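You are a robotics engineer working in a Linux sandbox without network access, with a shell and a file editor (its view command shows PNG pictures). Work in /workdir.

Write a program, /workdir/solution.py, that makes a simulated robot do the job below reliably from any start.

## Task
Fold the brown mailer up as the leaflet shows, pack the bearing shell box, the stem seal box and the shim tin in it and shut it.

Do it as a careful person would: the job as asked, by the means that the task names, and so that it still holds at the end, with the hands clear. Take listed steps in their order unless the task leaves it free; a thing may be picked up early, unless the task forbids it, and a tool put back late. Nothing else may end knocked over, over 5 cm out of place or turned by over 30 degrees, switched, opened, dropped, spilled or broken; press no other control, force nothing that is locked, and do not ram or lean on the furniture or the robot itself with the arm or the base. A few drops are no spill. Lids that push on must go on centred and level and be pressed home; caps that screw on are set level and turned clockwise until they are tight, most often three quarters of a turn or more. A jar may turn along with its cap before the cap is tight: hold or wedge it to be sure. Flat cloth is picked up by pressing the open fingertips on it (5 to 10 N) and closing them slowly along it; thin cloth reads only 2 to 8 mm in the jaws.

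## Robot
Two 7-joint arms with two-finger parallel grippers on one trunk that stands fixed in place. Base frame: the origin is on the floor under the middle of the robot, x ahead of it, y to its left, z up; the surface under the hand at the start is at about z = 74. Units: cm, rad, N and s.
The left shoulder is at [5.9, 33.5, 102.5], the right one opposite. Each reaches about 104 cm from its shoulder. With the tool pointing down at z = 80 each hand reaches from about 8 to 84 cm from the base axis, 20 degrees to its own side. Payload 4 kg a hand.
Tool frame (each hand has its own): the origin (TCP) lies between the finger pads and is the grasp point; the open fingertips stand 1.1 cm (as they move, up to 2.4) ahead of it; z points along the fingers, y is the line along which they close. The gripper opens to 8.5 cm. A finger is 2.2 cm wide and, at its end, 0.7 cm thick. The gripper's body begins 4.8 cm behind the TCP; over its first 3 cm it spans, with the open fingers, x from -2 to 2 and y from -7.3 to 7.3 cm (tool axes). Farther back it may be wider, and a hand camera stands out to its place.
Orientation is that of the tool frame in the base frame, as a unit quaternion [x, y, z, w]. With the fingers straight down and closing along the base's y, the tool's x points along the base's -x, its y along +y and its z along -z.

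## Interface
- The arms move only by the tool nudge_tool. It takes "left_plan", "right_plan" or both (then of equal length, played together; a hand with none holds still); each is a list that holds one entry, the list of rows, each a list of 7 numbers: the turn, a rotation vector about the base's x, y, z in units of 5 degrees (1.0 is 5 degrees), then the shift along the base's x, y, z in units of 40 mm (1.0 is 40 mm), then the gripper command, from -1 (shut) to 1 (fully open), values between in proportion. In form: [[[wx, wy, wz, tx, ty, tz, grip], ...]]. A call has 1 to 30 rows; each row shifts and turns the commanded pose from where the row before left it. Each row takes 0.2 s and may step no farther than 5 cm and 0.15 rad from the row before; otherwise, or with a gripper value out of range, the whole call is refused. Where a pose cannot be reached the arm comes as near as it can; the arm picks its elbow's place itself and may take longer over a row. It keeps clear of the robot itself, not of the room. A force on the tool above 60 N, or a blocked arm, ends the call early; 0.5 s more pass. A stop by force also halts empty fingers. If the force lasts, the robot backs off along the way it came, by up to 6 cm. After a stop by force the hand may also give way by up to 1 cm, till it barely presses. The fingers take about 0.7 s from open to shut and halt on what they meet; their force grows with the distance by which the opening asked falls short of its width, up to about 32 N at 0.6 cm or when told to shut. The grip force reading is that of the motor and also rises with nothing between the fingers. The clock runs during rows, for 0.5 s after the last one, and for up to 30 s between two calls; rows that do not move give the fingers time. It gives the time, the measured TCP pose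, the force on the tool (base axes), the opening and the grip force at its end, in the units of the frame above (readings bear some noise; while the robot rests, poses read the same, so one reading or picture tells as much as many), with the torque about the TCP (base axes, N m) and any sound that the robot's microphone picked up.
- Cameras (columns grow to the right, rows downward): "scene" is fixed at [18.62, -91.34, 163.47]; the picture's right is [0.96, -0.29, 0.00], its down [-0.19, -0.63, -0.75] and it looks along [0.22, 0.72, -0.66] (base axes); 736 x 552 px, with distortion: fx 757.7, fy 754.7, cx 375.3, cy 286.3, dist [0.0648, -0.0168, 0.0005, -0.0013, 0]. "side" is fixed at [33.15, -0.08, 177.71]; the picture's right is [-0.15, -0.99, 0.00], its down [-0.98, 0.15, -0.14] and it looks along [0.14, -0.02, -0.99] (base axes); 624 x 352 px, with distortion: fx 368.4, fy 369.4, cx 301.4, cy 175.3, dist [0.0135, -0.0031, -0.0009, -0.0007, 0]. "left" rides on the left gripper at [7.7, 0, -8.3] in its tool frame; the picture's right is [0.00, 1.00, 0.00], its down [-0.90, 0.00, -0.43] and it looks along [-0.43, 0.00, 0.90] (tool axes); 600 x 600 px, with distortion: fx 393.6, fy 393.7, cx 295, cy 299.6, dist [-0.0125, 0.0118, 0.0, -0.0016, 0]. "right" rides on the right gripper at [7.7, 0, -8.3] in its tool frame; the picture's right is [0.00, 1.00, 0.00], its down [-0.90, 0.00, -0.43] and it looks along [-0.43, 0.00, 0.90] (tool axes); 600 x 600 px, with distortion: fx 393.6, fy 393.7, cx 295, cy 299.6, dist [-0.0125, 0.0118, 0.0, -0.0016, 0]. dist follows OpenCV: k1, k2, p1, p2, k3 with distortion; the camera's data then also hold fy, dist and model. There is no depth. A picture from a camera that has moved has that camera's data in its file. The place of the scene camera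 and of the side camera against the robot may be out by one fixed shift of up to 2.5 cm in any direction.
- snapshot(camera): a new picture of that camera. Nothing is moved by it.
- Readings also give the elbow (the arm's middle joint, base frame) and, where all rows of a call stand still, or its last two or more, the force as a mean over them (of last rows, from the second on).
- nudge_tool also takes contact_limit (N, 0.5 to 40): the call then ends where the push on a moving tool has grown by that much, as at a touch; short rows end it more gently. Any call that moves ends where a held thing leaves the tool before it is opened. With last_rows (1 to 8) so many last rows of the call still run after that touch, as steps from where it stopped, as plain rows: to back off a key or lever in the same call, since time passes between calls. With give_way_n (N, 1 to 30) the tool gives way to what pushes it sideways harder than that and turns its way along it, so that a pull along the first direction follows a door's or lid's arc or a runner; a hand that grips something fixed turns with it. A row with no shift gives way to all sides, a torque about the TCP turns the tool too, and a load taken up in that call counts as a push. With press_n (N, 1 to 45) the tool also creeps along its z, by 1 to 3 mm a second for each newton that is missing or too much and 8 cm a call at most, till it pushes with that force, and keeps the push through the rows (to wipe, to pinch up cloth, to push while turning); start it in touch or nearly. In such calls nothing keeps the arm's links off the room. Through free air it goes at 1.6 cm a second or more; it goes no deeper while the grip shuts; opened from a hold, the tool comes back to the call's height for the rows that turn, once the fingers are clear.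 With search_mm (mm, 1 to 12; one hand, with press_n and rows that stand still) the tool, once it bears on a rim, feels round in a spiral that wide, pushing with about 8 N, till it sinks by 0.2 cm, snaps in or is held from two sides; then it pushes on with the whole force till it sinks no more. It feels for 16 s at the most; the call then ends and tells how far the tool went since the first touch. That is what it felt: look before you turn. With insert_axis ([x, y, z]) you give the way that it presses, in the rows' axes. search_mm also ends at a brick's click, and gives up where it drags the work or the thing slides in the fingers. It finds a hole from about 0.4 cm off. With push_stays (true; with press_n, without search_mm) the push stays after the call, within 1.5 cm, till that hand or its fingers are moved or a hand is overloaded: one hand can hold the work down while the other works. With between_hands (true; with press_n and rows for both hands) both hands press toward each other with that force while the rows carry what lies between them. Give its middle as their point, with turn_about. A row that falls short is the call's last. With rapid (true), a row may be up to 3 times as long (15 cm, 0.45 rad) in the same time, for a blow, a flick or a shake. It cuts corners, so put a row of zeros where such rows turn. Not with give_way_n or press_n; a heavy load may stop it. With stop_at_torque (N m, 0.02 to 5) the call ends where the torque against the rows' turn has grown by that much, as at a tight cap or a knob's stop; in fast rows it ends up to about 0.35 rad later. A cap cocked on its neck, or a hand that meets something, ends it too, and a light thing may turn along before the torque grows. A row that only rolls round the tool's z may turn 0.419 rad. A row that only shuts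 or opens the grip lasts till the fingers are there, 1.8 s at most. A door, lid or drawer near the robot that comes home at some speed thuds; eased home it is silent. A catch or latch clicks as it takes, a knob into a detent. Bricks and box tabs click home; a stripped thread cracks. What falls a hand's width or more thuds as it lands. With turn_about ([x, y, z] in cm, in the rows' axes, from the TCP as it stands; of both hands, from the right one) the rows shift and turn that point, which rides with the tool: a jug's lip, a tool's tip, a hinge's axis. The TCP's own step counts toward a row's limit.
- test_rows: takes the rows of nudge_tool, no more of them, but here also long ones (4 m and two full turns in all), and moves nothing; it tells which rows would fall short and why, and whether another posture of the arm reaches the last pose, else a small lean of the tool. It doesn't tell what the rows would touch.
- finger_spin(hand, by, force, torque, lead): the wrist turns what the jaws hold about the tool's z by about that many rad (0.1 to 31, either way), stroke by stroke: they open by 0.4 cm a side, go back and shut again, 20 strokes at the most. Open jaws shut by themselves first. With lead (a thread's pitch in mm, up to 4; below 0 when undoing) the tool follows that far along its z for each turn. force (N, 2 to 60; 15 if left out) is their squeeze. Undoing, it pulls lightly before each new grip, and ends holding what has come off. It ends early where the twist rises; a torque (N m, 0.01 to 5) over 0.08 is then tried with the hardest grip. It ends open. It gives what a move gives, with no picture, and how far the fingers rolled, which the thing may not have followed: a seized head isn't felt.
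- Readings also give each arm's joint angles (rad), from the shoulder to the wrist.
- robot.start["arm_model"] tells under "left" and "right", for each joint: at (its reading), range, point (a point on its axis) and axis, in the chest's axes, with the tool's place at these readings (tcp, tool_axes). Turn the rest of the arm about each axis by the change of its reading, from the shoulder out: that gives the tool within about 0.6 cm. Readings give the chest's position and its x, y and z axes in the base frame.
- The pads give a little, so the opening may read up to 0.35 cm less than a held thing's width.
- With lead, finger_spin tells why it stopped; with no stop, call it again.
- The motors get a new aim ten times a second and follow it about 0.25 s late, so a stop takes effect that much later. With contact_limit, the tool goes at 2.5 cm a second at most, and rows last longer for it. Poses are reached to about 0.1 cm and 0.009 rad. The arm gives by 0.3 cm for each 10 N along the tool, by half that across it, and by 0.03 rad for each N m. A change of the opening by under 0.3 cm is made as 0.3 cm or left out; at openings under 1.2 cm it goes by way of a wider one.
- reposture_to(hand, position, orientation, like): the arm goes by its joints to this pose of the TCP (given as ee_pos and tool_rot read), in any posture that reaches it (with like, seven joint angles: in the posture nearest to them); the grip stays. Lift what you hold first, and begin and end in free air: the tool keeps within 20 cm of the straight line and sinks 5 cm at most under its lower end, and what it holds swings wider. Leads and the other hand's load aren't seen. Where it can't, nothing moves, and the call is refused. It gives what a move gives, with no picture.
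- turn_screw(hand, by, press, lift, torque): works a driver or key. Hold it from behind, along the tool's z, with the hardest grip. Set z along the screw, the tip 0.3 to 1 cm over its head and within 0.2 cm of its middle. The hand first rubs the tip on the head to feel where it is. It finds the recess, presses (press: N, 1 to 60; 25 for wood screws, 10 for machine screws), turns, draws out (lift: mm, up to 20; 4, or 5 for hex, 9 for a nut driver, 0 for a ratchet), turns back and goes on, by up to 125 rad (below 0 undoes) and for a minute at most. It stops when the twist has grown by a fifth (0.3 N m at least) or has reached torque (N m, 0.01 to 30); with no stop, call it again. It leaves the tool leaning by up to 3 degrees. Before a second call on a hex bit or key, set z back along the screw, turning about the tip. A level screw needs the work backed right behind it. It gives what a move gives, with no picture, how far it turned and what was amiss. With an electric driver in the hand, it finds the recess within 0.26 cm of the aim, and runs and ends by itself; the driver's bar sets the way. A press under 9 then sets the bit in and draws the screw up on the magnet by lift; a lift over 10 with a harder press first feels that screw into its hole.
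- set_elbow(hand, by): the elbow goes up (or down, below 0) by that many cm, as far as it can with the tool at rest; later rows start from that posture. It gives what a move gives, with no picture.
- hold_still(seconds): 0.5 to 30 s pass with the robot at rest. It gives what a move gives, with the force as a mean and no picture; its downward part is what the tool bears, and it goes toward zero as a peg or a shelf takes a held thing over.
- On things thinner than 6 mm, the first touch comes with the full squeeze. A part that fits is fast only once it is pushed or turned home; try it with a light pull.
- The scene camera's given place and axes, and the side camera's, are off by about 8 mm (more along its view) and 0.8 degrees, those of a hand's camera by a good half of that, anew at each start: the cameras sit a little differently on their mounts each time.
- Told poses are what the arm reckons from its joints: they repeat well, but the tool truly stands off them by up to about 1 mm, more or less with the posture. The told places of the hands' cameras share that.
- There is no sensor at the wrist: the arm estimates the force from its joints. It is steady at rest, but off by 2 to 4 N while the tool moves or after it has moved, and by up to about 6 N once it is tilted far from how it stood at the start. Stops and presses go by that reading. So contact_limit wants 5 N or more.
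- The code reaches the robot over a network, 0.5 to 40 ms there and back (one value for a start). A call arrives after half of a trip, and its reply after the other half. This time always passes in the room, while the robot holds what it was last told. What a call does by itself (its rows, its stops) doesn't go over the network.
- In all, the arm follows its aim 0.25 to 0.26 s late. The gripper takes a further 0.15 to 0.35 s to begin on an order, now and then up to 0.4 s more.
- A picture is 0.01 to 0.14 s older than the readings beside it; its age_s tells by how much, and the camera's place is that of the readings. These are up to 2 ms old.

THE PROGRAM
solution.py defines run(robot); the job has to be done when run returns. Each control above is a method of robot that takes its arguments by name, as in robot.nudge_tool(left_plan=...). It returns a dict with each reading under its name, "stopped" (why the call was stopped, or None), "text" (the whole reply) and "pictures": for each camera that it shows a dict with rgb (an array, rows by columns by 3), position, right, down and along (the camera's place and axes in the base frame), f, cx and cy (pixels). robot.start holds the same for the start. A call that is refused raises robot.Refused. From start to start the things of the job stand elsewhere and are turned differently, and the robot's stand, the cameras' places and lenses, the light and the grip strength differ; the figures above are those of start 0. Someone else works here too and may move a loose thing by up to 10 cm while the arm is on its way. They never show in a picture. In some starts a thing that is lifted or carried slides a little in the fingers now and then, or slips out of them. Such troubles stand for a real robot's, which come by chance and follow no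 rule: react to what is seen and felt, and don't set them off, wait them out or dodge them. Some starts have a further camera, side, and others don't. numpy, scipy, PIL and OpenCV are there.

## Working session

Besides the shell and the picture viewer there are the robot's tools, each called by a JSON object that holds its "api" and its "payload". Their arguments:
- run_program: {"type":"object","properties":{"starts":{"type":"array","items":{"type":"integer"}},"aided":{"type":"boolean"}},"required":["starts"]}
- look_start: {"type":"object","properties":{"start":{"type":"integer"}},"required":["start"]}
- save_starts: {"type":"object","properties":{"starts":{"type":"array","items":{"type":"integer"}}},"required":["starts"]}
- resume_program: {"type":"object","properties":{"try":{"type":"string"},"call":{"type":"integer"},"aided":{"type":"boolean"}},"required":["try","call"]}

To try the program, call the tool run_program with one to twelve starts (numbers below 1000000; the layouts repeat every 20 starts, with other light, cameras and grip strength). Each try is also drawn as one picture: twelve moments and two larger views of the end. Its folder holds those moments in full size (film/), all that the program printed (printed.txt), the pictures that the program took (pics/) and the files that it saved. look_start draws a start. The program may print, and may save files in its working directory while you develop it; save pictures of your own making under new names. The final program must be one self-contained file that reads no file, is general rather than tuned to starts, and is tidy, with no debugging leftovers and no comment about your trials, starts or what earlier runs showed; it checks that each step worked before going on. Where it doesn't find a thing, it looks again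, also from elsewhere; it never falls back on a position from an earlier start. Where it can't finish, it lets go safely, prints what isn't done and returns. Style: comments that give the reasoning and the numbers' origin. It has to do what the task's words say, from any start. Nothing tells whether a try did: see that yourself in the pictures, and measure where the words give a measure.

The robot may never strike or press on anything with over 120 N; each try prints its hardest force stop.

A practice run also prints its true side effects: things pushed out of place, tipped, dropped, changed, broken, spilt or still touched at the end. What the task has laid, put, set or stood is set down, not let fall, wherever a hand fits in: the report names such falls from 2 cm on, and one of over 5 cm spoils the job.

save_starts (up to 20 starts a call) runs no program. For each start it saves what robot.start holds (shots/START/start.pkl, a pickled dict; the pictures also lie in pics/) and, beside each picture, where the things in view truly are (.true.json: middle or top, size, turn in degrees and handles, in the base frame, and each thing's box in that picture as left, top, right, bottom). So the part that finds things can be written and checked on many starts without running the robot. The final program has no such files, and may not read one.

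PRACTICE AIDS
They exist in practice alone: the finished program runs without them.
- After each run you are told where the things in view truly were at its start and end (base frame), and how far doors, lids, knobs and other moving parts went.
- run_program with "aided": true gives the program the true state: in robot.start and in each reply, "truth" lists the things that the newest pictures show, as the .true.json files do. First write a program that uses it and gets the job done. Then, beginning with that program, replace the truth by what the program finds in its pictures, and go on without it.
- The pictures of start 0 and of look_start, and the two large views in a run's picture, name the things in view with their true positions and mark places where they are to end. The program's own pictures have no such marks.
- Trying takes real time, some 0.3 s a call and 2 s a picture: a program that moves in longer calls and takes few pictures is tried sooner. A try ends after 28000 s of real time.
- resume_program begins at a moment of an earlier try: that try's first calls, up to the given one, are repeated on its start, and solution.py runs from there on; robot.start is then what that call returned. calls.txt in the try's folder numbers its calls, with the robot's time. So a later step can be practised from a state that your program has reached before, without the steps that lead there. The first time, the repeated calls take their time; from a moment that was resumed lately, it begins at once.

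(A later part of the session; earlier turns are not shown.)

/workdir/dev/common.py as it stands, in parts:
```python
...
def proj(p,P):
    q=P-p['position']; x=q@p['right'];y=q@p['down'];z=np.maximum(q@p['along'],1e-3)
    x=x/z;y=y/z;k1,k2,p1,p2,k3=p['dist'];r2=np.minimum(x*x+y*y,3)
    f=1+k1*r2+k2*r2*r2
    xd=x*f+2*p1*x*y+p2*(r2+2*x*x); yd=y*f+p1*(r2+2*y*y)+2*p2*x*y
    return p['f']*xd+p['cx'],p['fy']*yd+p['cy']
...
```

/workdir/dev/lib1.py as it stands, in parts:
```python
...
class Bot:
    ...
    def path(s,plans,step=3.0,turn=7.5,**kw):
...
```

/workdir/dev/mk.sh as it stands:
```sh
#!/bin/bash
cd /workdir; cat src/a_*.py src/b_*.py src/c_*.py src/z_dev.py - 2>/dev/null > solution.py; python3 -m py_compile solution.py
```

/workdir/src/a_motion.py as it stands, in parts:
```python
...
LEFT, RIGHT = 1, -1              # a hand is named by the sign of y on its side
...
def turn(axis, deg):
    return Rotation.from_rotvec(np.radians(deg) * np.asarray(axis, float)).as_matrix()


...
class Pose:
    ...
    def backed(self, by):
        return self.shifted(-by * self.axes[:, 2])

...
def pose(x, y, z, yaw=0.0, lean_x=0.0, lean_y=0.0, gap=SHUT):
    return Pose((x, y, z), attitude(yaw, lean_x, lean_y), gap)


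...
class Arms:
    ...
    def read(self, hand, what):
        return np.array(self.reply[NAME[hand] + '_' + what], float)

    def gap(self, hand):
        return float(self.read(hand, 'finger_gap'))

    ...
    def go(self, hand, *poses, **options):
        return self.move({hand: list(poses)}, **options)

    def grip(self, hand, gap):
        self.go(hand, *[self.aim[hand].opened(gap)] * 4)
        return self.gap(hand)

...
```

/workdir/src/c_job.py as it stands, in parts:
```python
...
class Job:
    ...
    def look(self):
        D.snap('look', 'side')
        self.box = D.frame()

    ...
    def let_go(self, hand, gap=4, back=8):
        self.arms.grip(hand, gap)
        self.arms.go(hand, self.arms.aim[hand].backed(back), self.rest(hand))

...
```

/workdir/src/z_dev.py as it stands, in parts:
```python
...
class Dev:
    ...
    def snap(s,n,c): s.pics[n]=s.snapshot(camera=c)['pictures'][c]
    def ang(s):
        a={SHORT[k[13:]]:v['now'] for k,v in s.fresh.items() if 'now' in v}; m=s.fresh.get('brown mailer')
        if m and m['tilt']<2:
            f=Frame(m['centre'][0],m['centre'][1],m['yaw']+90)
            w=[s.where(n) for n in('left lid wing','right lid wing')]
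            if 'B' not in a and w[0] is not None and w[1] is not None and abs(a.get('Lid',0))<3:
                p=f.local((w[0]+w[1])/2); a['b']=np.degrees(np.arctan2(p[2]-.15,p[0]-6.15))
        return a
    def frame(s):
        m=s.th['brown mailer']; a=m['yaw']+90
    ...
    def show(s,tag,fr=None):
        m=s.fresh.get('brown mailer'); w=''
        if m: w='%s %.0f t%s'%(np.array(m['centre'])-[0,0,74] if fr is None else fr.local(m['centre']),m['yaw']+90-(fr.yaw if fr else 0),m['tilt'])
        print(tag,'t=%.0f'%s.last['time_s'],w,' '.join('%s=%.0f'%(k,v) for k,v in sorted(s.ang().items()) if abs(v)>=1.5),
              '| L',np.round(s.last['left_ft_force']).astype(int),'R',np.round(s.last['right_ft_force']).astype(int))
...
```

```bash
cd /workdir && tail -n 30 solution.py; ls runs | tail -5; ls runs/033*; cat runs/033*/printed.txt | tail -30; cat runs/031*/calls.txt | tail -22
```

```text
                b=np.degrees(np.arctan2(t['axis'][1],t['axis'][0])); b=(b-a+45)%90-45+a; a=(a+b)/2; break
        return Frame(m['centre'][0],m['centre'][1],a)
    def show(s,tag,fr=None):
        m=s.fresh.get('brown mailer'); w=''
        if m: w='%s %.0f t%s'%(np.array(m['centre'])-[0,0,74] if fr is None else fr.local(m['centre']),m['yaw']+90-(fr.yaw if fr else 0),m['tilt'])
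        print(tag,'t=%.0f'%s.last['time_s'],w,' '.join('%s=%.0f'%(k,v) for k,v in sorted(s.ang().items()) if abs(v)>=1.5),
              '| L',np.round(s.last['left_ft_force']).astype(int),'R',np.round(s.last['right_ft_force']).astype(int))
    def where(s,n):
        t=s.fresh.get('brown mailer '+n); return None if t is None else np.array(t['centre'])
    def save(s): pickle.dump(s.pics,open('probe.pkl','wb'))
def run(robot):
    global D
    D=Dev(robot)
    try: test(Job(D))
    except Failed as e: print('FAILED',e); D.show('at fail')
    finally: D.save()
EDGES={(41,2):30.5,(55,-7):42.5,(49,-10):35,(37,2):24.5,(53,-15):39.7,(55,-3):40.5,(56,2):40.2,(47,0):31.2,(49,3):29.8,(38,-15):24.6,(42,-12):30,(45,-22):30.1,(56,7):40.2,(54,0):40.4,(49,6):35.3,(42,-8):24.3}
def edge(j): return EDGES[min(EDGES,key=lambda k:np.hypot(*(j.box.origin[:2]-k)))]
def test(j):
    j.look(); arms,box=j.arms,j.box; D.show('start',box)
    p=arms.aim[LEFT]; print(box.local(p.tip),p.gap)
    arms.grip(RIGHT,3); D.snap('a','side'); D.show('free',box)
    e=lambda z: box(pose(0,10,z,90,0,15,3),RIGHT)
    arms.go(RIGHT,arms.aim[RIGHT].backed(7),e(10))
    for z in (7,6.6,6.3,6,5.7):
        arms.go(RIGHT,e(z),step=.5); D.snap('a','side'); D.show('z%.1f'%z,box)
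    for g in (1.5,1.1,.8,0):
        arms.go(LEFT,box(pose(-2,10.6-max(g,1.1)/2,3.4,0,-5,0,g))); arms.grip(LEFT,g); D.snap('a','side'); D.show('gap %.2f %.0f'%(arms.gap(LEFT),arms.read(LEFT,'finger_force')),box)
    arms.go(LEFT,arms.aim[LEFT].shifted(-.6*Z),step=.2); D.snap('a','side'); D.show('down',box)
    j.let_go(LEFT); j.let_go(RIGHT); j.look(); D.show('end',box)
029_start8
030_start8
031_start8
032_start8
033_start8
calls.txt
film
film.png
pics
printed.txt
probe.pkl
solution.py
start t=239 [0.  0.  0.2] 0 t0 B=81 F=89 lbe=89 lfe=90 li=102 lo=89 lt=60 rbe=85 rfe=85 ro=6 | L [-1 -1  2] R [ 1  2 -1]
[-1.92  9.61  3.32] 2.31
free t=241 [-0.02  0.2   0.1 ] -1 t0 B=81 F=82 lbe=89 lfe=90 li=100 lo=89 lt=60 rbe=85 rfe=85 ro=6 | L [0 2 1] R [1 0 0]
z7.0 t=244 [-0.02  0.2   0.1 ] 0 t0 F=82 lbe=89 lfe=90 li=100 lo=89 lt=60 rbe=85 rfe=85 ro=6 | L [-1  2  1] R [1 0 2]
z6.6 t=245 [-0.02  0.2   0.1 ] 0 t0 F=82 lbe=89 lfe=90 li=100 lo=89 lt=60 rbe=85 rfe=85 ro=6 | L [-1  2  1] R [1 0 1]
z6.3 t=246 [-0.02  0.2   0.1 ] 0 t0 F=82 lbe=89 lfe=90 li=100 lo=89 lt=60 rbe=85 rfe=85 ro=6 | L [-1  1  1] R [0 0 1]
z6.0 t=246 [-0.02  0.2   0.1 ] 0 t0 F=82 lbe=89 lfe=90 li=100 lo=89 lt=60 rbe=85 rfe=85 ro=6 | L [-1  1  1] R [0 0 5]
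z5.7 t=247 [-0.02  0.2   0.2 ] 0 t0 F=85 lbe=89 lfe=90 li=100 lo=89 lt=60 rbe=86 rfe=85 ro=6 | L [-1  1  1] R [1 1 5]
  note: stopped in row 1 (left hand): the held thing left the tool; the commanded pose is now the measured one
gap 1.56 2 t=251 [-0.1  -0.01  0.1 ] 0 t0 F=85 lbe=90 lfe=90 li=108 lo=90 lt=62 rbe=87 rfe=88 ro=6 | L [ 0  2 -1] R [1 0 3]
gap 0.95 3 t=254 [-0.01  0.1   0.2 ] 0 t0 F=85 lbe=90 lfe=90 li=117 lo=90 lt=62 rbe=87 rfe=88 ro=6 | L [-1  4 -2] R [1 0 3]
gap 0.92 3 t=256 [-0.1  -0.01  0.2 ] 0 t0 F=85 lbe=90 lfe=90 li=117 lo=90 lt=63 rbe=88 rfe=88 ro=6 | L [-1  4 -2] R [0 0 3]
gap 0.92 22 t=259 [-0.1  -0.01  0.1 ] 0 t0 F=85 lbe=90 lfe=90 li=117 lo=90 lt=63 rbe=88 rfe=88 ro=6 | L [-1  2 -2] R [0 0 3]
down t=260 [-0.1  -0.01  0.1 ] 0 t0 F=85 lbe=90 lfe=90 li=117 lo=90 lt=63 rbe=88 rfe=88 ro=6 | L [-3  4  8] R [1 0 3]
end t=271 [-0.02  0.2   0.1 ] 0 t0 b=83 lfe=88 li=70 lo=51 lt=36 rbe=85 rfe=86 | L [-2  0  1] R [ 0  2 -1]
99 248.5 s nudge_tool
100 252.4 s nudge_tool
101 252.4 s snapshot
102 256.4 s nudge_tool
103 258.4 s nudge_tool
104 260.8 s nudge_tool
105 260.8 s snapshot
106 264.5 s nudge_tool
107 266.6 s nudge_tool
108 270.7 s nudge_tool
109 272.6 s nudge_tool
110 275.9 s nudge_tool
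111 277.6 s nudge_tool
112 281.4 s nudge_tool
113 282.6 s nudge_tool
114 284.5 s nudge_tool
115 284.5 s snapshot
116 286.4 s nudge_tool
117 289.2 s nudge_tool
118 291.1 s nudge_tool
119 294.8 s nudge_tool
120 294.8 s snapshot
```

View /workdir/runs/033_start8/film.png

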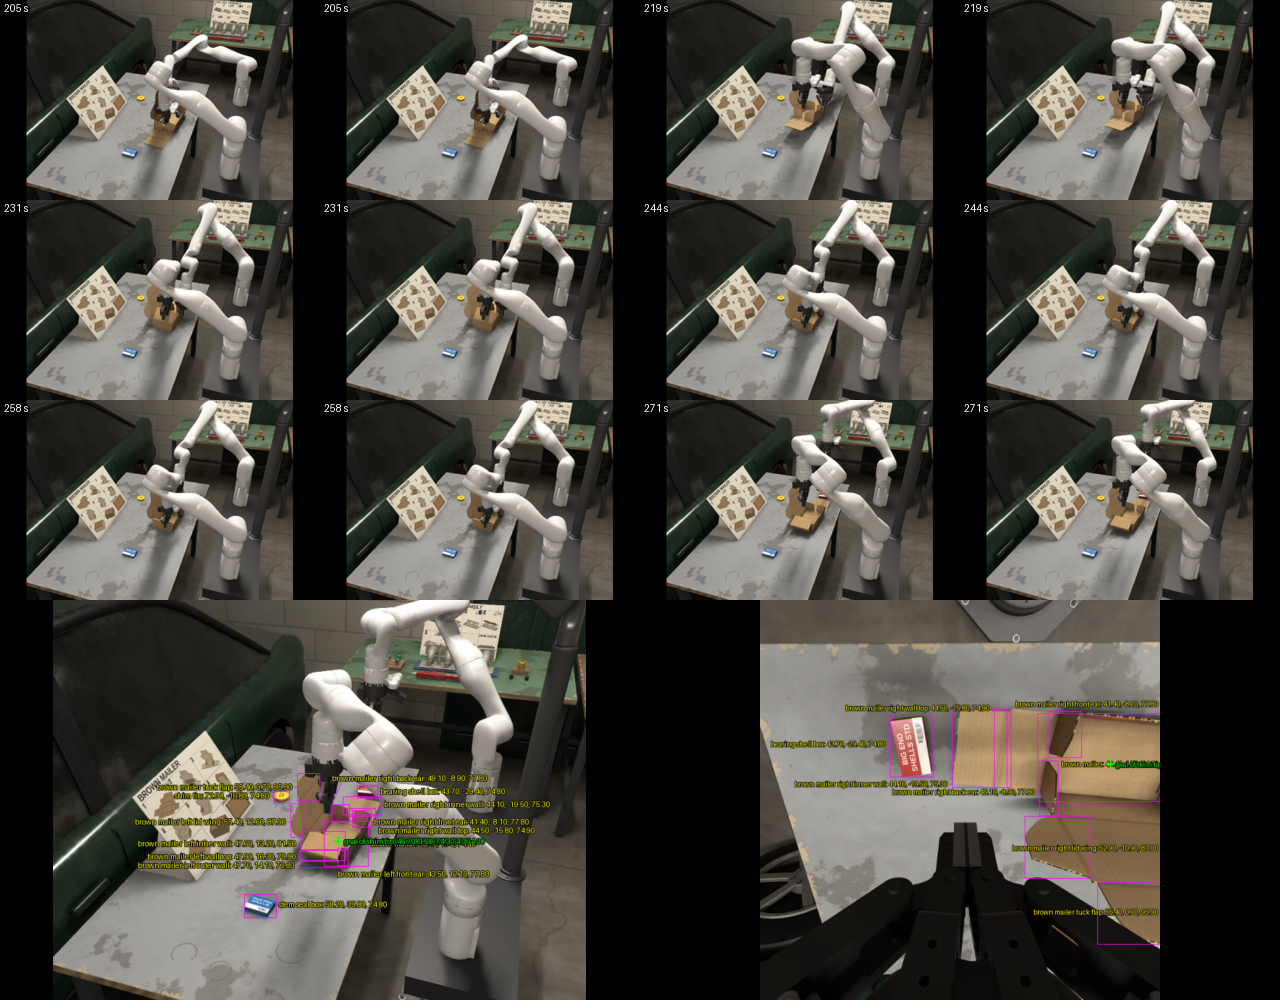

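```bash
cd /workdir && ls runs/033_start8/pics | head -40; ls dev; cat dev/common.py
```

```text
128_side.json
128_side.png
130_side.json
130_side.png
134_side.json
134_side.png
136_side.json
136_side.png
138_side.json
138_side.png
140_side.json
140_side.png
142_side.json
142_side.png
145_side.json
145_side.png
148_side.json
148_side.png
151_side.json
151_side.png
155_side.json
155_side.png
157_side.json
157_side.png
162_side.json
162_side.png
a.png
b.png
common.py
edge.py
grip.py
kin.py
lay.py
lib0.py
lib1.py
mk.sh
ortho.py
scenes0.png
scenes1.png
sheet.py
summ.py
top.py
top2.py
import pickle,numpy as np,cv2,json,glob
from PIL import Image
def proj(p,P):
    q=P-p['position']; x=q@p['right'];y=q@p['down'];z=np.maximum(q@p['along'],1e-3)
    x=x/z;y=y/z;k1,k2,p1,p2,k3=p['dist'];r2=np.minimum(x*x+y*y,3)
    f=1+k1*r2+k2*r2*r2
    xd=x*f+2*p1*x*y+p2*(r2+2*x*x); yd=y*f+p1*(r2+2*y*y)+2*p2*x*y
    return p['f']*xd+p['cx'],p['fy']*yd+p['cy']
def truth(s):
    th={}
    for f in glob.glob(f'/workdir/shots/{s}/pics/*.true.json'):
        for t in json.load(open(f))['things']: th[t['name']]=t
    return th
def start(s): return pickle.load(open(f'/workdir/shots/{s}/start.pkl','rb'))
def frame(th):
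    c=np.array(th['brown mailer']['centre'])
    l=np.array(th['brown mailer left inner wall']['centre'])-np.array(th['brown mailer right inner wall']['centre'])
    return c[0],c[1],np.degrees(np.arctan2(-l[0],l[1]))
def lastrun(): return sorted(glob.glob('/workdir/runs/*'))[-1]
```

```bash
cd /workdir && cat runs/030_start8/printed.txt | cut -c1-200; echo; cat runs/031_start8/printed.txt | cut -c1-200; echo; cat runs/032_start8/printed.txt | cut -c1-200; python3 - <<'E'
import json,glob
f=glob.glob('/workdir/shots/8/pics/*side.true.json')[0]
for t in json.load(open(f))['things']:
    if 'left' in t['name'] or t['name']=='brown mailer': print(t)
E
```

```text
w t=207 [46.1  1.6  0.1] -5 t0 B=85 F=75 lbe=82 lfe=89 rbe=86 rfe=86 | L [-4  6 23] R [-1 -2 -1]
w t=212 [46.1  1.6  0.1] -5 t0 B=85 F=75 lbe=82 lfe=89 rbe=86 rfe=86 | L [-4  6 23] R [-1 -2 -1]
w t=216 [46.1  1.6  0.1] -5 t0 B=85 F=75 lbe=82 lfe=89 rbe=86 rfe=86 | L [-4  5 23] R [-1 -2 -1]
gap 0.41
pinch t=227 [46.2  1.5  0.1] -5 t0 B=85 F=79 lbe=82 lfe=88 rbe=86 rfe=85 | L [-1  4 24] R [-1 -1  0]
90 t=228 [46.4  1.5  0.1] -4 t0 B=85 F=81 lbe=82 lfe=86 rbe=86 rfe=85 | L [ 1  3 24] R [-6 -5  2]
tilt t=230 [46.1  0.9  1.4] -4 t7 B=83 F=88 lbe=82 lfe=88 lo=7 rbe=86 rfe=85 rw=43 | L [-6 -5 24] R [  4   8 -13]
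tilt t=234 [46.1  0.9  1.4] -4 t7 B=83 F=88 lbe=82 lfe=88 lo=7 rbe=86 rfe=85 rw=43 | L [-6 -6 23] R [  3   7 -12]
down t=236 [46.   1.4  0.1] -6 t0 B=83 F=90 lbe=82 lfe=82 rbe=86 rfe=85 | L [-2  4 22] R [ -6 -10  19]

gap 0.27
tilt t=219 [ 0.27 -0.78  3.4 ] -2 t18 B=81 F=90 lbe=82 lfe=89 rbe=85 rfe=85 ro=18 | L [-1  1  0] R [1 0 2]
  LOW ELBOW left [21.4, 70.59, 91.29]
  LOW ELBOW left [21.4, 70.6, 91.41]
down t=225 [ 0.32 -0.17  0.2 ] -2 t0 B=80 F=89 lbe=82 lfe=89 li=6 lo=21 lt=7 rbe=85 rfe=85 ro=6 | L [-1  0  0] R [1 0 0]
85 t=229 [ 0.33 -0.27  0.2 ] -2 t0 F=89 lbe=91 lfe=90 li=13 lo=90 lt=29 rbe=85 rfe=85 ro=6 | L [-1  3 -1] R [ 1 -2  0]
open t=231 [ 0.32 -0.17  0.1 ] -2 t0 F=89 lbe=91 lfe=90 li=12 lo=90 lt=31 rbe=85 rfe=85 ro=6 | L [-1  1 -1] R [ 1 -2  0]
112 t=234 [ 0.32 -0.17  0.1 ] -2 t0 B=80 F=89 lbe=95 lfe=90 li=35 lo=90 lt=72 rbe=85 rfe=85 ro=6 | L [0 0 5] R [ 1 -1  0]
132 t=236 [ 0.32 -0.17  0.1 ] -2 t0 B=80 F=89 lbe=94 lfe=90 li=63 lo=90 lt=67 rbe=85 rfe=85 ro=6 | L [0 0 4] R [1 0 2]
  note: stopped in row 9 (left hand): the held thing left the tool; the commanded pose is now the measured one
165 t=239 [ 0.31 -0.07  0.2 ] -1 t0 B=81 F=89 lbe=89 lfe=90 li=102 lo=89 lt=60 rbe=85 rfe=85 ro=6 | L [-1 -1  2] R [ 1  2 -1]
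0.95
shut t=242 [ 0.21 -0.08  0.2 ] -1 t0 B=82 F=89 lbe=90 lfe=90 li=119 lo=90 lt=61 rbe=85 rfe=85 ro=6 | L [0 0 0] R [0 0 2]
done t=252 [ 0.31 -0.07  0.1 ] -2 t0 b=81 lfe=89 li=64 lo=51 lt=36 rbe=85 rfe=85 | L [-1  1 -1] R [1 0 1]
gap 0.27
tilt t=261 [0.22 0.73 3.5 ] 1 t19 B=79 F=89 lbe=82 lfe=89 li=64 lo=50 lt=36 rbe=85 rfe=85 | L [-2  1  0] R [ 1  2 -1]
  LOW ELBOW right [16.4, -71.9, 90.09]
  LOW ELBOW right [16.31, -71.9, 90.1]
down t=267 [0.18 0.22 0.2 ] 2 t0 B=79 F=89 lbe=82 lfe=89 li=64 lo=50 lt=36 rfe=85 ri=5 ro=22 rt=6 | L [-1  0  2] R [ 1 -1 -2]
85 t=271 [0.26 0.33 0.1 ] 2 t0 F=89 lfe=89 li=64 lo=50 lt=36 rbe=91 rfe=90 ri=14 ro=90 rt=27 | L [-1  2  3] R [ 0 -2  2]
open t=273 [0.27 0.23 0.1 ] 2 t0 F=89 lfe=89 li=64 lo=50 lt=36 rbe=92 rfe=90 ri=12 ro=90 rt=31 | L [-1  2  0] R [1 0 2]
112 t=276 [0.27 0.23 0.1 ] 2 t0 F=89 lbe=82 lfe=89 li=64 lo=50 lt=36 rbe=97 rfe=90 ri=37 ro=90 rt=68 | L [0 1 1] R [1 1 5]
132 t=278 [0.27 0.23 0.1 ] 2 t0 F=89 lbe=82 lfe=89 li=64 lo=50 lt=36 rbe=94 rfe=90 ri=67 ro=90 rt=62 | L [0 0 1] R [2 0 5]
  note: stopped in row 9 (right hand): the held thing left the tool; the commanded pose is now the measured one
165 t=281 [0.29 0.13 0.2 ] 2 t0 F=89 lbe=82 lfe=89 li=64 lo=50 lt=36 rbe=89 rfe=90 ri=104 ro=89 rt=55 | L [-1 -1  1] R [1 2 2]
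0.92
shut t=284 [ 0.21 -0.08  0.2 ] 1 t0 F=89 lbe=82 lfe=89 li=64 lo=50 lt=36 rbe=90 rfe=90 ri=122 ro=90 rt=58 | L [ 0 -2  2] R [0 4 0]
done t=295 [0.29 0.13 0.1 ] 2 t0 b=81 lfe=89 li=64 lo=50 lt=36 rbe=86 rfe=86 ri=66 ro=50 | L [-2  2 -2] R [1 1 1]

start t=242 [0.  0.  0.2] -0 t0 B=82 F=89 lbe=90 lfe=90 li=119 lo=90 lt=61 rbe=85 rfe=85 ro=6 | L [0 0 0] R [0 0 2]
[-1.98 10.07  3.37] 0.95
down t=243 [0.  0.  0.2] -0 t0 B=82 F=89 lbe=90 lfe=90 li=119 lo=90 lt=61 rbe=85 rfe=85 ro=6 | L [0 0 2] R [1 0 2]
down t=244 [0.  0.  0.2] -0 t0 B=82 F=89 lbe=90 lfe=90 li=119 lo=90 lt=61 rbe=85 rfe=85 ro=6 | L [-2  1  8] R [ 2 -1  1]
down t=245 [0.  0.  0.2] -0 t0 B=82 F=89 lbe=90 lfe=90 li=119 lo=90 lt=61 rbe=85 rfe=85 ro=6 | L [-3  3 17] R [ 2 -1  1]
down t=246 [0.  0.  0.2] -0 t0 B=82 F=89 lbe=90 lfe=90 li=118 lo=90 lt=61 rbe=85 rfe=85 ro=6 | L [-5  5 26] R [ 2 -1  1]
gap 0.95 4 t=248 [0.1  0.01 0.2 ] -0 t0 B=82 F=89 lbe=90 lfe=90 li=119 lo=90 lt=60 rbe=85 rfe=85 ro=6 | L [ 0 -2  0] R [1 0 0]
gap 0.99 3 t=250 [0.1  0.01 0.2 ] -0 t0 B=82 F=89 lbe=90 lfe=90 li=119 lo=90 lt=60 rbe=85 rfe=85 ro=6 | L [ 0  0 -1] R [ 1 -1  0]
gap 1.50 1 t=252 [0.1  0.01 0.2 ] -0 t0 B=82 F=89 lbe=90 lfe=90 li=114 lo=90 lt=59 rbe=85 rfe=85 ro=6 | L [ 0 -1 -1] R [2 2 0]
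gap 1.80 1 t=253 [0.1  0.01 0.2 ] -0 t0 B=82 F=89 lbe=90 lfe=90 li=112 lo=90 lt=59 rbe=85 rfe=85 ro=6 | L [ 0 -1 -1] R [1 2 0]
gap 2.24 0 t=254 [0.1  0.01 0.2 ] -0 t0 B=82 F=89 lbe=90 lfe=90 li=110 lo=90 lt=58 rbe=85 rfe=85 ro=6 | L [ 0 -2  0] R [2 1 0]
gap 3.09 1 t=256 [0.1  0.01 0.2 ] -0 t0 B=82 F=89 lbe=89 lfe=90 li=106 lo=89 lt=57 rbe=85 rfe=85 ro=6 | L [ 0 -1 -1] R [2 1 0]
{'name': 'brown mailer', 'centre': [49.3, 3.4, 74.1], 'size': [20.6, 12.3, 0.3], 'yaw': -88.0, 'tilt': 0, 'foot_top_z': [74.0, 74.3], 'box': [222, 174, 321, 261]}
{'name': 'brown mailer left inner wall', 'centre': [48.6, 24.7, 74.1], 'handles': [[48.5, 27.3, 74.1]], 'moves': 'turns', 'axis': [1.0, 0.03, 0.0], 'pivot': [48.7, 21.3, 74.1], 'now': 0.0, 'shut_open': [90.0, 0.0], 'box': [172, 235, 220, 292]}
{'name': 'brown mailer left wall top', 'centre': [48.7, 21.0, 74.1], 'moves': 'turns', 'axis': [1.0, 0.03, 0.0], 'pivot': [48.7, 20.6, 74.1], 'now': 0.0, 'shut_open': [90.0, 0.0], 'box': [196, 233, 222, 277]}
{'name': 'brown mailer left outer wall', 'centre': [48.8, 17.2, 74.1], 'moves': 'turns', 'axis': [1.0, 0.03, 0.0], 'pivot': [48.9, 13.7, 74.1], 'now': -0.0, 'shut_open': [90.0, 0.0], 'box': [197, 217, 248, 278]}
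{'name': 'brown mailer left back ear', 'centre': [58.3, 16.4, 74.1], 'handles': [[57.9, 18.6, 74.1]], 'moves': 'turns', 'axis': [1.0, 0.03, 0.0], 'pivot': [58.6, 13.7, 74.1], 'now': 0.0, 'shut_open': [90.0, 0.0], 'box': [194, 193, 223, 226]}
{'name': 'brown mailer left front ear', 'centre': [39.4, 15.8, 74.1], 'handles': [[39.7, 18.0, 74.1]], 'moves': 'turns', 'axis': [1.0, 0.03, 0.0], 'pivot': [39.3, 13.1, 74.1], 'now': -0.0, 'shut_open': [90.0, 0.0], 'box': [230, 262, 263, 292]}
{'name': 'brown mailer left lid wing', 'centre': [68.0, 15.8, 74.1], 'handles': [[69.1, 18.4, 74.1]], 'moves': 'turns', 'axis': [1.0, 0.03, 0.0], 'pivot': [67.9, 13.2, 74.1], 'now': 0.0, 'shut_open': [90.0, 0.0], 'box': [174, 154, 213, 193]}
```

```bash
cd /workdir && dev/mk.sh <<'E'
def test(j):
    j.look(); arms,box=j.arms,j.box; D.show('start',box)
    arms.grip(RIGHT,3); D.snap('a','side'); D.show('free',box)
    e=lambda z: box(pose(0,10,z,90,0,15,3),RIGHT)
    arms.go(RIGHT,arms.aim[RIGHT].backed(7),e(10))
    for z in (6,5.6,5.3,5.0,4.7):
        arms.go(RIGHT,e(z),step=.5); D.snap('a','side'); D.snap('b','right'); D.show('z%.1f'%z,box)
    for g in (1.5,1.1,.8,0):
        arms.go(LEFT,box(pose(-2,10.6-max(g,1.1)/2,3.4,0,-5,0,g))); arms.grip(LEFT,g); D.snap('a','side'); D.show('gap %.2f %.0f'%(arms.gap(LEFT),arms.read(LEFT,'finger_force')),box)
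    D.snap('c','left');D.snap('d','scene')
    j.let_go(LEFT); j.let_go(RIGHT); j.look(); D.show('end',box)
E
```

```text
(no output)
```

{"api": "resume_program", "payload": {"try": "031_start8", "call": 93, "aided": true}}

```text
start 8: the program ran to its end; ended at 269 s after 38 calls; force stops 0; side effects: none; picture: runs/034_start8/film.png
truly, at the start (base frame, cm): brown mailer middle [49.3, 3.4, 74.1], turned -88.0 degrees; bearing shell box middle [43.7, -29.4, 74.8], turned -174.0 degrees; brown mailer inside top [49.7, 3.4, 74.3], turned -88.0 degrees; stem seal box middle [58.2, 35.8, 74.8], turned 175.0 degrees; shim tin middle [72.9, -16.8, 74.8], turned -79.0 degrees; brown mailer right inner wall middle [50.0, -17.9, 74.2], turned to 0.0 degrees (shut 90.0, open 0.0); brown mailer right wall top middle [49.8, -14.2, 74.2], turned to 0.0 degrees (shut 90.0, open 0.0); brown mailer right outer wall middle [49.7, -10.4, 74.1], turned to -0.0 degrees (shut 90.0, open 0.0); brown mailer right front ear middle [40.2, -9.7, 74.2], turned to -0.0 degrees (shut 90.0, open 0.0); brown mailer left inner wall middle [48.6, 24.7, 74.1], turned to 0.0 degrees (shut 90.0, open 0.0); brown mailer left wall top middle [48.7, 21.0, 74.1], turned to 0.0 degrees (shut 90.0, open 0.0); brown mailer left outer wall middle [48.8, 17.2, 74.1], turned to -0.0 degrees (shut 90.0, open 0.0); brown mailer right back ear middle [59.2, -9.1, 74.1], turned to 0.0 degrees (shut 90.0, open 0.0); brown mailer left back ear middle [58.3, 16.4, 74.1], turned to 0.0 degrees (shut 90.0, open 0.0); brown mailer left front ear middle [39.4, 15.8, 74.1], turned to -0.0 degrees (shut 90.0, open 0.0); brown mailer left lid wing middle [68.0, 15.8, 74.1], turned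 to 0.0 degrees (shut 90.0, open 0.0)
truly, at the end (base frame, cm): brown mailer middle [46.4, 1.7, 74.1], turned -96.0 degrees; bearing shell box middle [43.7, -29.4, 74.8], turned -174.0 degrees; brown mailer inside top [46.8, 1.6, 74.3], turned -96.0 degrees; stem seal box middle [58.2, 35.8, 74.8], turned 175.0 degrees; shim tin middle [72.9, -16.8, 74.8], turned -79.0 degrees; brown mailer right lid wing middle [52.6, -10.9, 87.0], turned to -1.5 degrees (shut 90.0, open 0.0); brown mailer left lid wing middle [55.0, 12.6, 87.0], turned to 0.0 degrees (shut 90.0, open 0.0); brown mailer left inner wall middle [47.6, 13.2, 81.5], turned to 70.6 degrees (shut 90.0, open 0.0); brown mailer left wall top middle [48.0, 16.3, 79.8], turned to 36.5 degrees (shut 90.0, open 0.0); brown mailer tuck flap middle [54.8, 0.8, 96.0], turned to -0.0 degrees (shut 90.0, open 0.0); brown mailer right inner wall middle [44.1, -19.5, 75.3], turned to 0.2 degrees (shut 90.0, open 0.0); brown mailer left front ear middle [43.6, 12.1, 77.8], turned to 89.2 degrees (shut 90.0, open 0.0); brown mailer right front ear middle [41.4, -8.1, 77.8], turned to 84.6 degrees (shut 90.0, open 0.0); brown mailer right wall top middle [44.5, -15.8, 74.9], turned to 0.5 degrees (shut 90.0, open 0.0); brown mailer left outer wall middle [47.7, 14.1, 76.8], turned to 50.5 degrees (shut 90.0, open 0.0); brown mailer right back ear middle [48.9, -8.9, 77.7], turned to 85.4 degrees (shut 90.0, open 0.0)
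truly, parts that move: brown mailer right inner wall turns from 90 (shut) to 0 (open) degrees: 0 at the start, 0 to 0.3 on the way, 0.2 at the end; brown mailer right wall top turns from 90 (shut) to 0 (open) degrees: 0 at the start, 0 to 0.5 on the way, 0.5 at the end; brown mailer right outer wall turns from 90 (shut) to 0 (open) degrees: -0 at the start, -0 to 6.1 on the way, 5.7 at the end; brown mailer right front ear turns from 90 (shut) to 0 (open) degrees: -0 at the start, -0 to 87 on the way, 84.6 at the end; brown mailer left inner wall turns from 90 (shut) to 0 (open) degrees: 0 at the start, 0 to 118.9 on the way, 70.6 at the end; brown mailer left wall top turns from 90 (shut) to 0 (open) degrees: 0 at the start, 0 to 60.8 on the way, 36.5 at the end; brown mailer left outer wall turns from 90 (shut) to 0 (open) degrees: -0 at the start, -0 to 90.4 on the way, 50.5 at the end; brown mailer right back ear turns from 90 (shut) to 0 (open) degrees: 0 at the start, 0 to 87 on the way, 85.4 at the end
start t=239 [0.  0.  0.2] 0 t0 B=81 F=89 lbe=89 lfe=90 li=102 lo=89 lt=60 rbe=85 rfe=85 ro=6 | L [-1 -1  2] R [ 1  2 -1]
free t=241 [-0.02  0.2   0.1 ] -1 t0 B=81 F=82 lbe=89 lfe=90 li=100 lo=89 lt=60 rbe=85 rfe=85 ro=6 | L [0 2 1] R [1 0 0]
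z6.0 t=245 [-0.02  0.2   0.1 ] 0 t0 F=83 lbe=89 lfe=90 li=100 lo=89 lt=60 rbe=86 rfe=85 ro=6 | L [-1  2  1] R [1 0 6]
z5.6 t=246 [-0.02  0.2   0.2 ] 0 t0 F=86 lbe=89 lfe=90 li=100 lo=89 lt=60 rbe=86 rfe=86 ro=6 | L [-1  2  1] R [2 1 6]
z5.3 t=247 [-0.02  0.2   0.1 ] 0 t0 F=89 lbe=90 lfe=90 li=100 lo=89 lt=60 rbe=86 rfe=86 ro=6 | L [0 2 1] R [2 0 7]
z5.0 t=248 [-0.02  0.2   0.2 ] 0 t0 F=91 lbe=90 lfe=90 li=100 lo=89 lt=60 rbe=86 rfe=86 ro=6 rw=-2 | L [0 2 1] R [1 0 9]
z4.7 t=248 [-0.02  0.2   0.1 ] 0 t0 F=91 lbe=90 lfe=90 li=100 lo=89 lt=60 rbe=86 rfe=86 ro=6 rw=-3 | L [0 2 0] R [-1 -1 13]
gap 1.50 3 t=251 [-0.02  0.2   0.2 ] 0 t0 F=91 lbe=90 lfe=90 li=111 lo=90 lt=61 rbe=86 rfe=86 ro=6 rw=-3 | L [0 4 0] R [-1 -1 13]
gap 1.09 3 t=253 [-0.02  0.2   0.2 ] 0 t0 F=91 lbe=90 lfe=90 li=116 lo=90 lt=61 rbe=87 rfe=86 ro=6 rw=-3 | L [0 3 0] R [-1 -1 13]
gap 0.95 3 t=256 [-0.02  0.2   0.2 ] 0 t0 F=91 lbe=90 lfe=90 li=118 lo=90 lt=61 rbe=87 rfe=87 ro=6 rw=-3 | L [0 4 0] R [-1  0 13]
gap 0.92 22 t=259 [-0.02  0.2   0.2 ] 0 t0 F=91 lbe=90 lfe=90 li=119 lo=90 lt=61 rbe=87 rfe=87 ro=6 rw=-3 | L [0 5 0] R [-1 -1 13]
end t=270 [-0.02  0.2   0.1 ] 0 t0 b=84 lfe=89 li=71 lo=50 lt=36 rbe=85 rfe=85 rw=-2 | L [-1 -1 -1] R [0 1 1]
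```

```bash
cd /workdir && python3 - <<'E'
import pickle,cv2,numpy as np
p=pickle.load(open('runs/034_start8/probe.pkl','rb'))
a=p['c']['rgb']; d=p['d']['rgb']
print(d.shape)
import sys; sys.path.insert(0,'dev')
from common import proj
u,v=proj(p['d'],np.array([46.4,1.7,80.]))
u,v=int(u),int(v)
c=cv2.resize(d[v-100:v+100,u-100:u+100],(600,600),interpolation=cv2.INTER_CUBIC)
cv2.imwrite('dev/a.png',np.hstack([a,c])[:,:,::-1])
E
```

```text
(552, 736, 3)
```

View /workdir/dev/a.png

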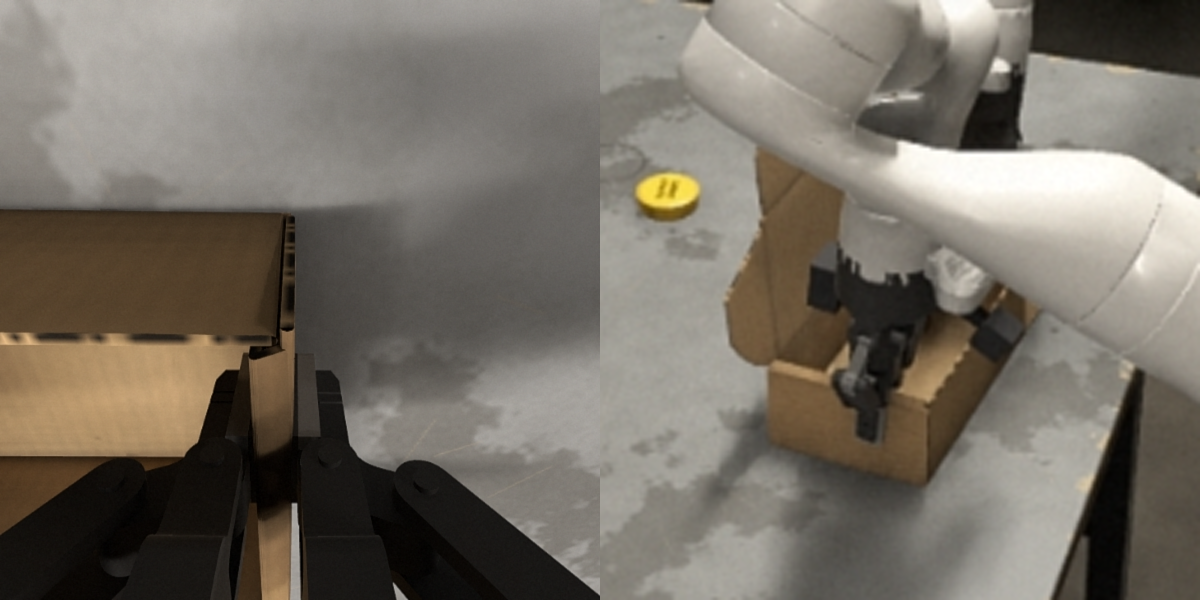

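```bash
cd /workdir && python3 - <<'E'
import re
s=open('src/z_dev.py').read()
s=s.replace("""        return a
    def frame""","""        for n,k in (('left back ear','B'),('right back ear','B'),('left front ear','F'),('right front ear','F')):
            t=s.fresh.get('brown mailer '+n)
            if t and k not in a and m and m['tilt']<2:
                ax=np.array(t['axis']); ax=ax*np.sign(ax[2]); ax=ax@turn(Z,m['yaw']+90)
                a[k]=np.degrees(np.arctan2(ax[2],ax[0]*(1 if k=='B' else -1))); a.pop('b',None)
        return a
    def frame""")
open('src/z_dev.py','w').write(s)
E
dev/mk.sh <<'E'
def test(j):
    j.look(); arms,box=j.arms,j.box; D.show('start',box)
    w=lambda x,z,l,g: box(pose(x,10.55-g/2,z,0,l,0,g))
    arms.go(LEFT,w(-1,3.4,-8,1.5),w(1,3,-18,1.5),w(2.5,2.8,-25,1.2),step=1,swing=4); D.snap('a','side'); D.show('lean',box)
    for z in (2.3,2.0,1.8,1.6,1.4,1.2,1.0):
        arms.go(LEFT,w(2.5,z,-25,1.2),step=.2); D.snap('a','side'); D.show('z%.1f g%.2f'%(z,arms.gap(LEFT)),box)
        if arms.read(LEFT,'ft_force')[2]>18: break
    D.snap('c','left');D.snap('d','scene')
    j.let_go(LEFT); j.let_go(RIGHT); j.look(); D.show('end',box)
E
```

```text
(no output)
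```

{"api": "resume_program", "payload": {"try": "031_start8", "call": 93, "aided": true}}

```text
start 8: the program ran to its end; ended at 258 s after 24 calls; force stops 0; side effects: none; picture: runs/035_start8/film.png
truly, at the start (base frame, cm): brown mailer middle [49.3, 3.4, 74.1], turned -88.0 degrees; bearing shell box middle [43.7, -29.4, 74.8], turned -174.0 degrees; brown mailer inside top [49.7, 3.4, 74.3], turned -88.0 degrees; stem seal box middle [58.2, 35.8, 74.8], turned 175.0 degrees; shim tin middle [72.9, -16.8, 74.8], turned -79.0 degrees; brown mailer right inner wall middle [50.0, -17.9, 74.2], turned to 0.0 degrees (shut 90.0, open 0.0); brown mailer right wall top middle [49.8, -14.2, 74.2], turned to 0.0 degrees (shut 90.0, open 0.0); brown mailer right outer wall middle [49.7, -10.4, 74.1], turned to -0.0 degrees (shut 90.0, open 0.0); brown mailer right front ear middle [40.2, -9.7, 74.2], turned to -0.0 degrees (shut 90.0, open 0.0); brown mailer left inner wall middle [48.6, 24.7, 74.1], turned to 0.0 degrees (shut 90.0, open 0.0); brown mailer left wall top middle [48.7, 21.0, 74.1], turned to 0.0 degrees (shut 90.0, open 0.0); brown mailer left outer wall middle [48.8, 17.2, 74.1], turned to -0.0 degrees (shut 90.0, open 0.0); brown mailer right back ear middle [59.2, -9.1, 74.1], turned to 0.0 degrees (shut 90.0, open 0.0); brown mailer left back ear middle [58.3, 16.4, 74.1], turned to 0.0 degrees (shut 90.0, open 0.0); brown mailer left front ear middle [39.4, 15.8, 74.1], turned to -0.0 degrees (shut 90.0, open 0.0); brown mailer left lid wing middle [68.0, 15.8, 74.1], turned to 0.0 degrees (shut 90.0, open 0.0)
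truly, at the end (base frame, cm): brown mailer middle [46.8, 1.4, 74.1], turned -97.0 degrees; bearing shell box middle [43.7, -29.4, 74.8], turned -174.0 degrees; brown mailer inside top [47.2, 1.4, 74.3], turned -97.0 degrees; stem seal box middle [58.2, 35.8, 74.8], turned 175.0 degrees; shim tin middle [72.9, -16.8, 74.8], turned -79.0 degrees; brown mailer right lid wing middle [53.3, -11.3, 86.9], turned to 1.2 degrees (shut 90.0, open 0.0); brown mailer left lid wing middle [56.3, 12.1, 86.9], turned to 0.0 degrees (shut 90.0, open 0.0); brown mailer left inner wall middle [48.3, 12.9, 81.5], turned to 69.5 degrees (shut 90.0, open 0.0); brown mailer left wall top middle [48.7, 16.0, 79.9], turned to 36.5 degrees (shut 90.0, open 0.0); brown mailer tuck flap middle [56.2, 0.2, 95.9], turned to -0.0 degrees (shut 90.0, open 0.0); brown mailer right inner wall middle [44.1, -19.6, 75.3], turned to 0.3 degrees (shut 90.0, open 0.0); brown mailer left front ear middle [44.2, 11.9, 77.8], turned to 89.4 degrees (shut 90.0, open 0.0); brown mailer right front ear middle [41.6, -8.2, 77.8], turned to 85.1 degrees (shut 90.0, open 0.0); brown mailer right wall top middle [44.6, -16.0, 74.9], turned to 0.5 degrees (shut 90.0, open 0.0); brown mailer left outer wall middle [48.4, 13.8, 76.9], turned to 51.3 degrees (shut 90.0, open 0.0); brown mailer right back ear middle [49.4, -9.2, 77.8], turned to 85.1 degrees (shut 90.0, open 0.0)
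truly, parts that move: brown mailer right inner wall turns from 90 (shut) to 0 (open) degrees: 0 at the start, 0 to 0.3 on the way, 0.3 at the end; brown mailer right wall top turns from 90 (shut) to 0 (open) degrees: 0 at the start, 0 to 0.5 on the way, 0.5 at the end; brown mailer right outer wall turns from 90 (shut) to 0 (open) degrees: -0 at the start, -0 to 6.1 on the way, 5.9 at the end; brown mailer right front ear turns from 90 (shut) to 0 (open) degrees: -0 at the start, -0 to 85.1 on the way, 85.1 at the end; brown mailer left inner wall turns from 90 (shut) to 0 (open) degrees: 0 at the start, 0 to 119.6 on the way, 69.5 at the end; brown mailer left wall top turns from 90 (shut) to 0 (open) degrees: 0 at the start, 0 to 62.1 on the way, 36.5 at the end; brown mailer left outer wall turns from 90 (shut) to 0 (open) degrees: -0 at the start, -0 to 90.3 on the way, 51.3 at the end; brown mailer right back ear turns from 90 (shut) to 0 (open) degrees: 0 at the start, 0 to 85.3 on the way, 85.1 at the end
start t=239 [0.  0.  0.2] 0 t0 B=81 F=89 lbe=89 lfe=90 li=102 lo=89 lt=60 rbe=85 rfe=85 ro=6 | L [-1 -1  2] R [ 1  2 -1]
  note: stopped in row 6 (left hand): the held thing left the tool; the commanded pose is now the measured one
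lean t=242 [ 0.51 -0.05  0.2 ] -2 t1 B=82 F=87 lbe=90 lfe=90 li=120 lo=90 lt=57 rbe=85 rfe=85 ro=6 | L [ 0 -1 -1] R [3 1 0]
z2.3 g1.16 t=243 [ 0.41 -0.06  0.2 ] -1 t1 B=82 F=88 lbe=90 lfe=90 li=119 lo=90 lt=58 rbe=85 rfe=85 ro=6 | L [0 0 1] R [2 0 0]
z2.0 g1.16 t=244 [ 0.41 -0.06  0.2 ] -1 t0 B=82 F=88 lbe=90 lfe=90 li=119 lo=90 lt=58 rbe=85 rfe=85 ro=6 | L [ 1 -1  1] R [2 0 0]
z1.8 g1.16 t=244 [ 0.41 -0.06  0.2 ] -1 t0 B=82 F=88 lbe=90 lfe=90 li=119 lo=90 lt=58 rbe=85 rfe=85 ro=6 | L [1 0 0] R [2 0 0]
z1.6 g1.16 t=245 [ 0.41 -0.06  0.2 ] -1 t0 B=82 F=88 lbe=90 lfe=90 li=119 lo=90 lt=59 rbe=85 rfe=85 ro=6 | L [1 0 0] R [ 2 -1  0]
z1.4 g1.16 t=246 [ 0.41 -0.06  0.2 ] -1 t0 B=82 F=88 lbe=90 lfe=90 li=119 lo=90 lt=59 rbe=85 rfe=85 ro=6 | L [ 0 -1  1] R [ 2 -1  0]
z1.2 g1.12 t=246 [ 0.41 -0.06  0.2 ] -1 t0 B=82 F=88 lbe=90 lfe=90 li=118 lo=90 lt=60 rbe=85 rfe=85 ro=6 | L [0 0 5] R [ 3  0 -1]
z1.0 g1.16 t=247 [ 0.41 -0.06  0.2 ] -1 t0 B=82 F=88 lbe=90 lfe=90 li=116 lo=90 lt=62 rbe=85 rfe=85 ro=6 | L [-2 -1  7] R [ 3 -1  0]
end t=258 [ 0.41 -0.06  0.1 ] -1 t0 B=81 F=82 lfe=89 li=70 lo=51 lt=36 rbe=85 rfe=85 | L [ 0  1 -1] R [ 2  1 -1]
```

```bash
cd /workdir && dev/mk.sh <<'E'
def test(j):
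    j.look(); arms,box=j.arms,j.box; D.show('start',box)
    w=lambda x,z,l,g: box(pose(x,10.55-g/2,z,0,l,0,g))
    arms.go(LEFT,w(-1,3.4,-8,1.5),w(1,3,-18,1.5),w(3,2.8,-35,1.2),step=1,swing=4); D.snap('a','side'); D.show('lean',box)
    for z in (2.3,2.0,1.8,1.6,1.4,1.2,1.0):
        arms.go(LEFT,w(3,z,-35,1.2),step=.2); D.snap('a','side'); D.show('z%.1f g%.2f'%(z,arms.gap(LEFT)),box)
        if arms.read(LEFT,'ft_force')[2]>22: break
    D.snap('c','left');D.snap('d','scene')
    j.let_go(LEFT); j.let_go(RIGHT); j.look(); D.show('end',box)
E
```

```text
(no output)
```

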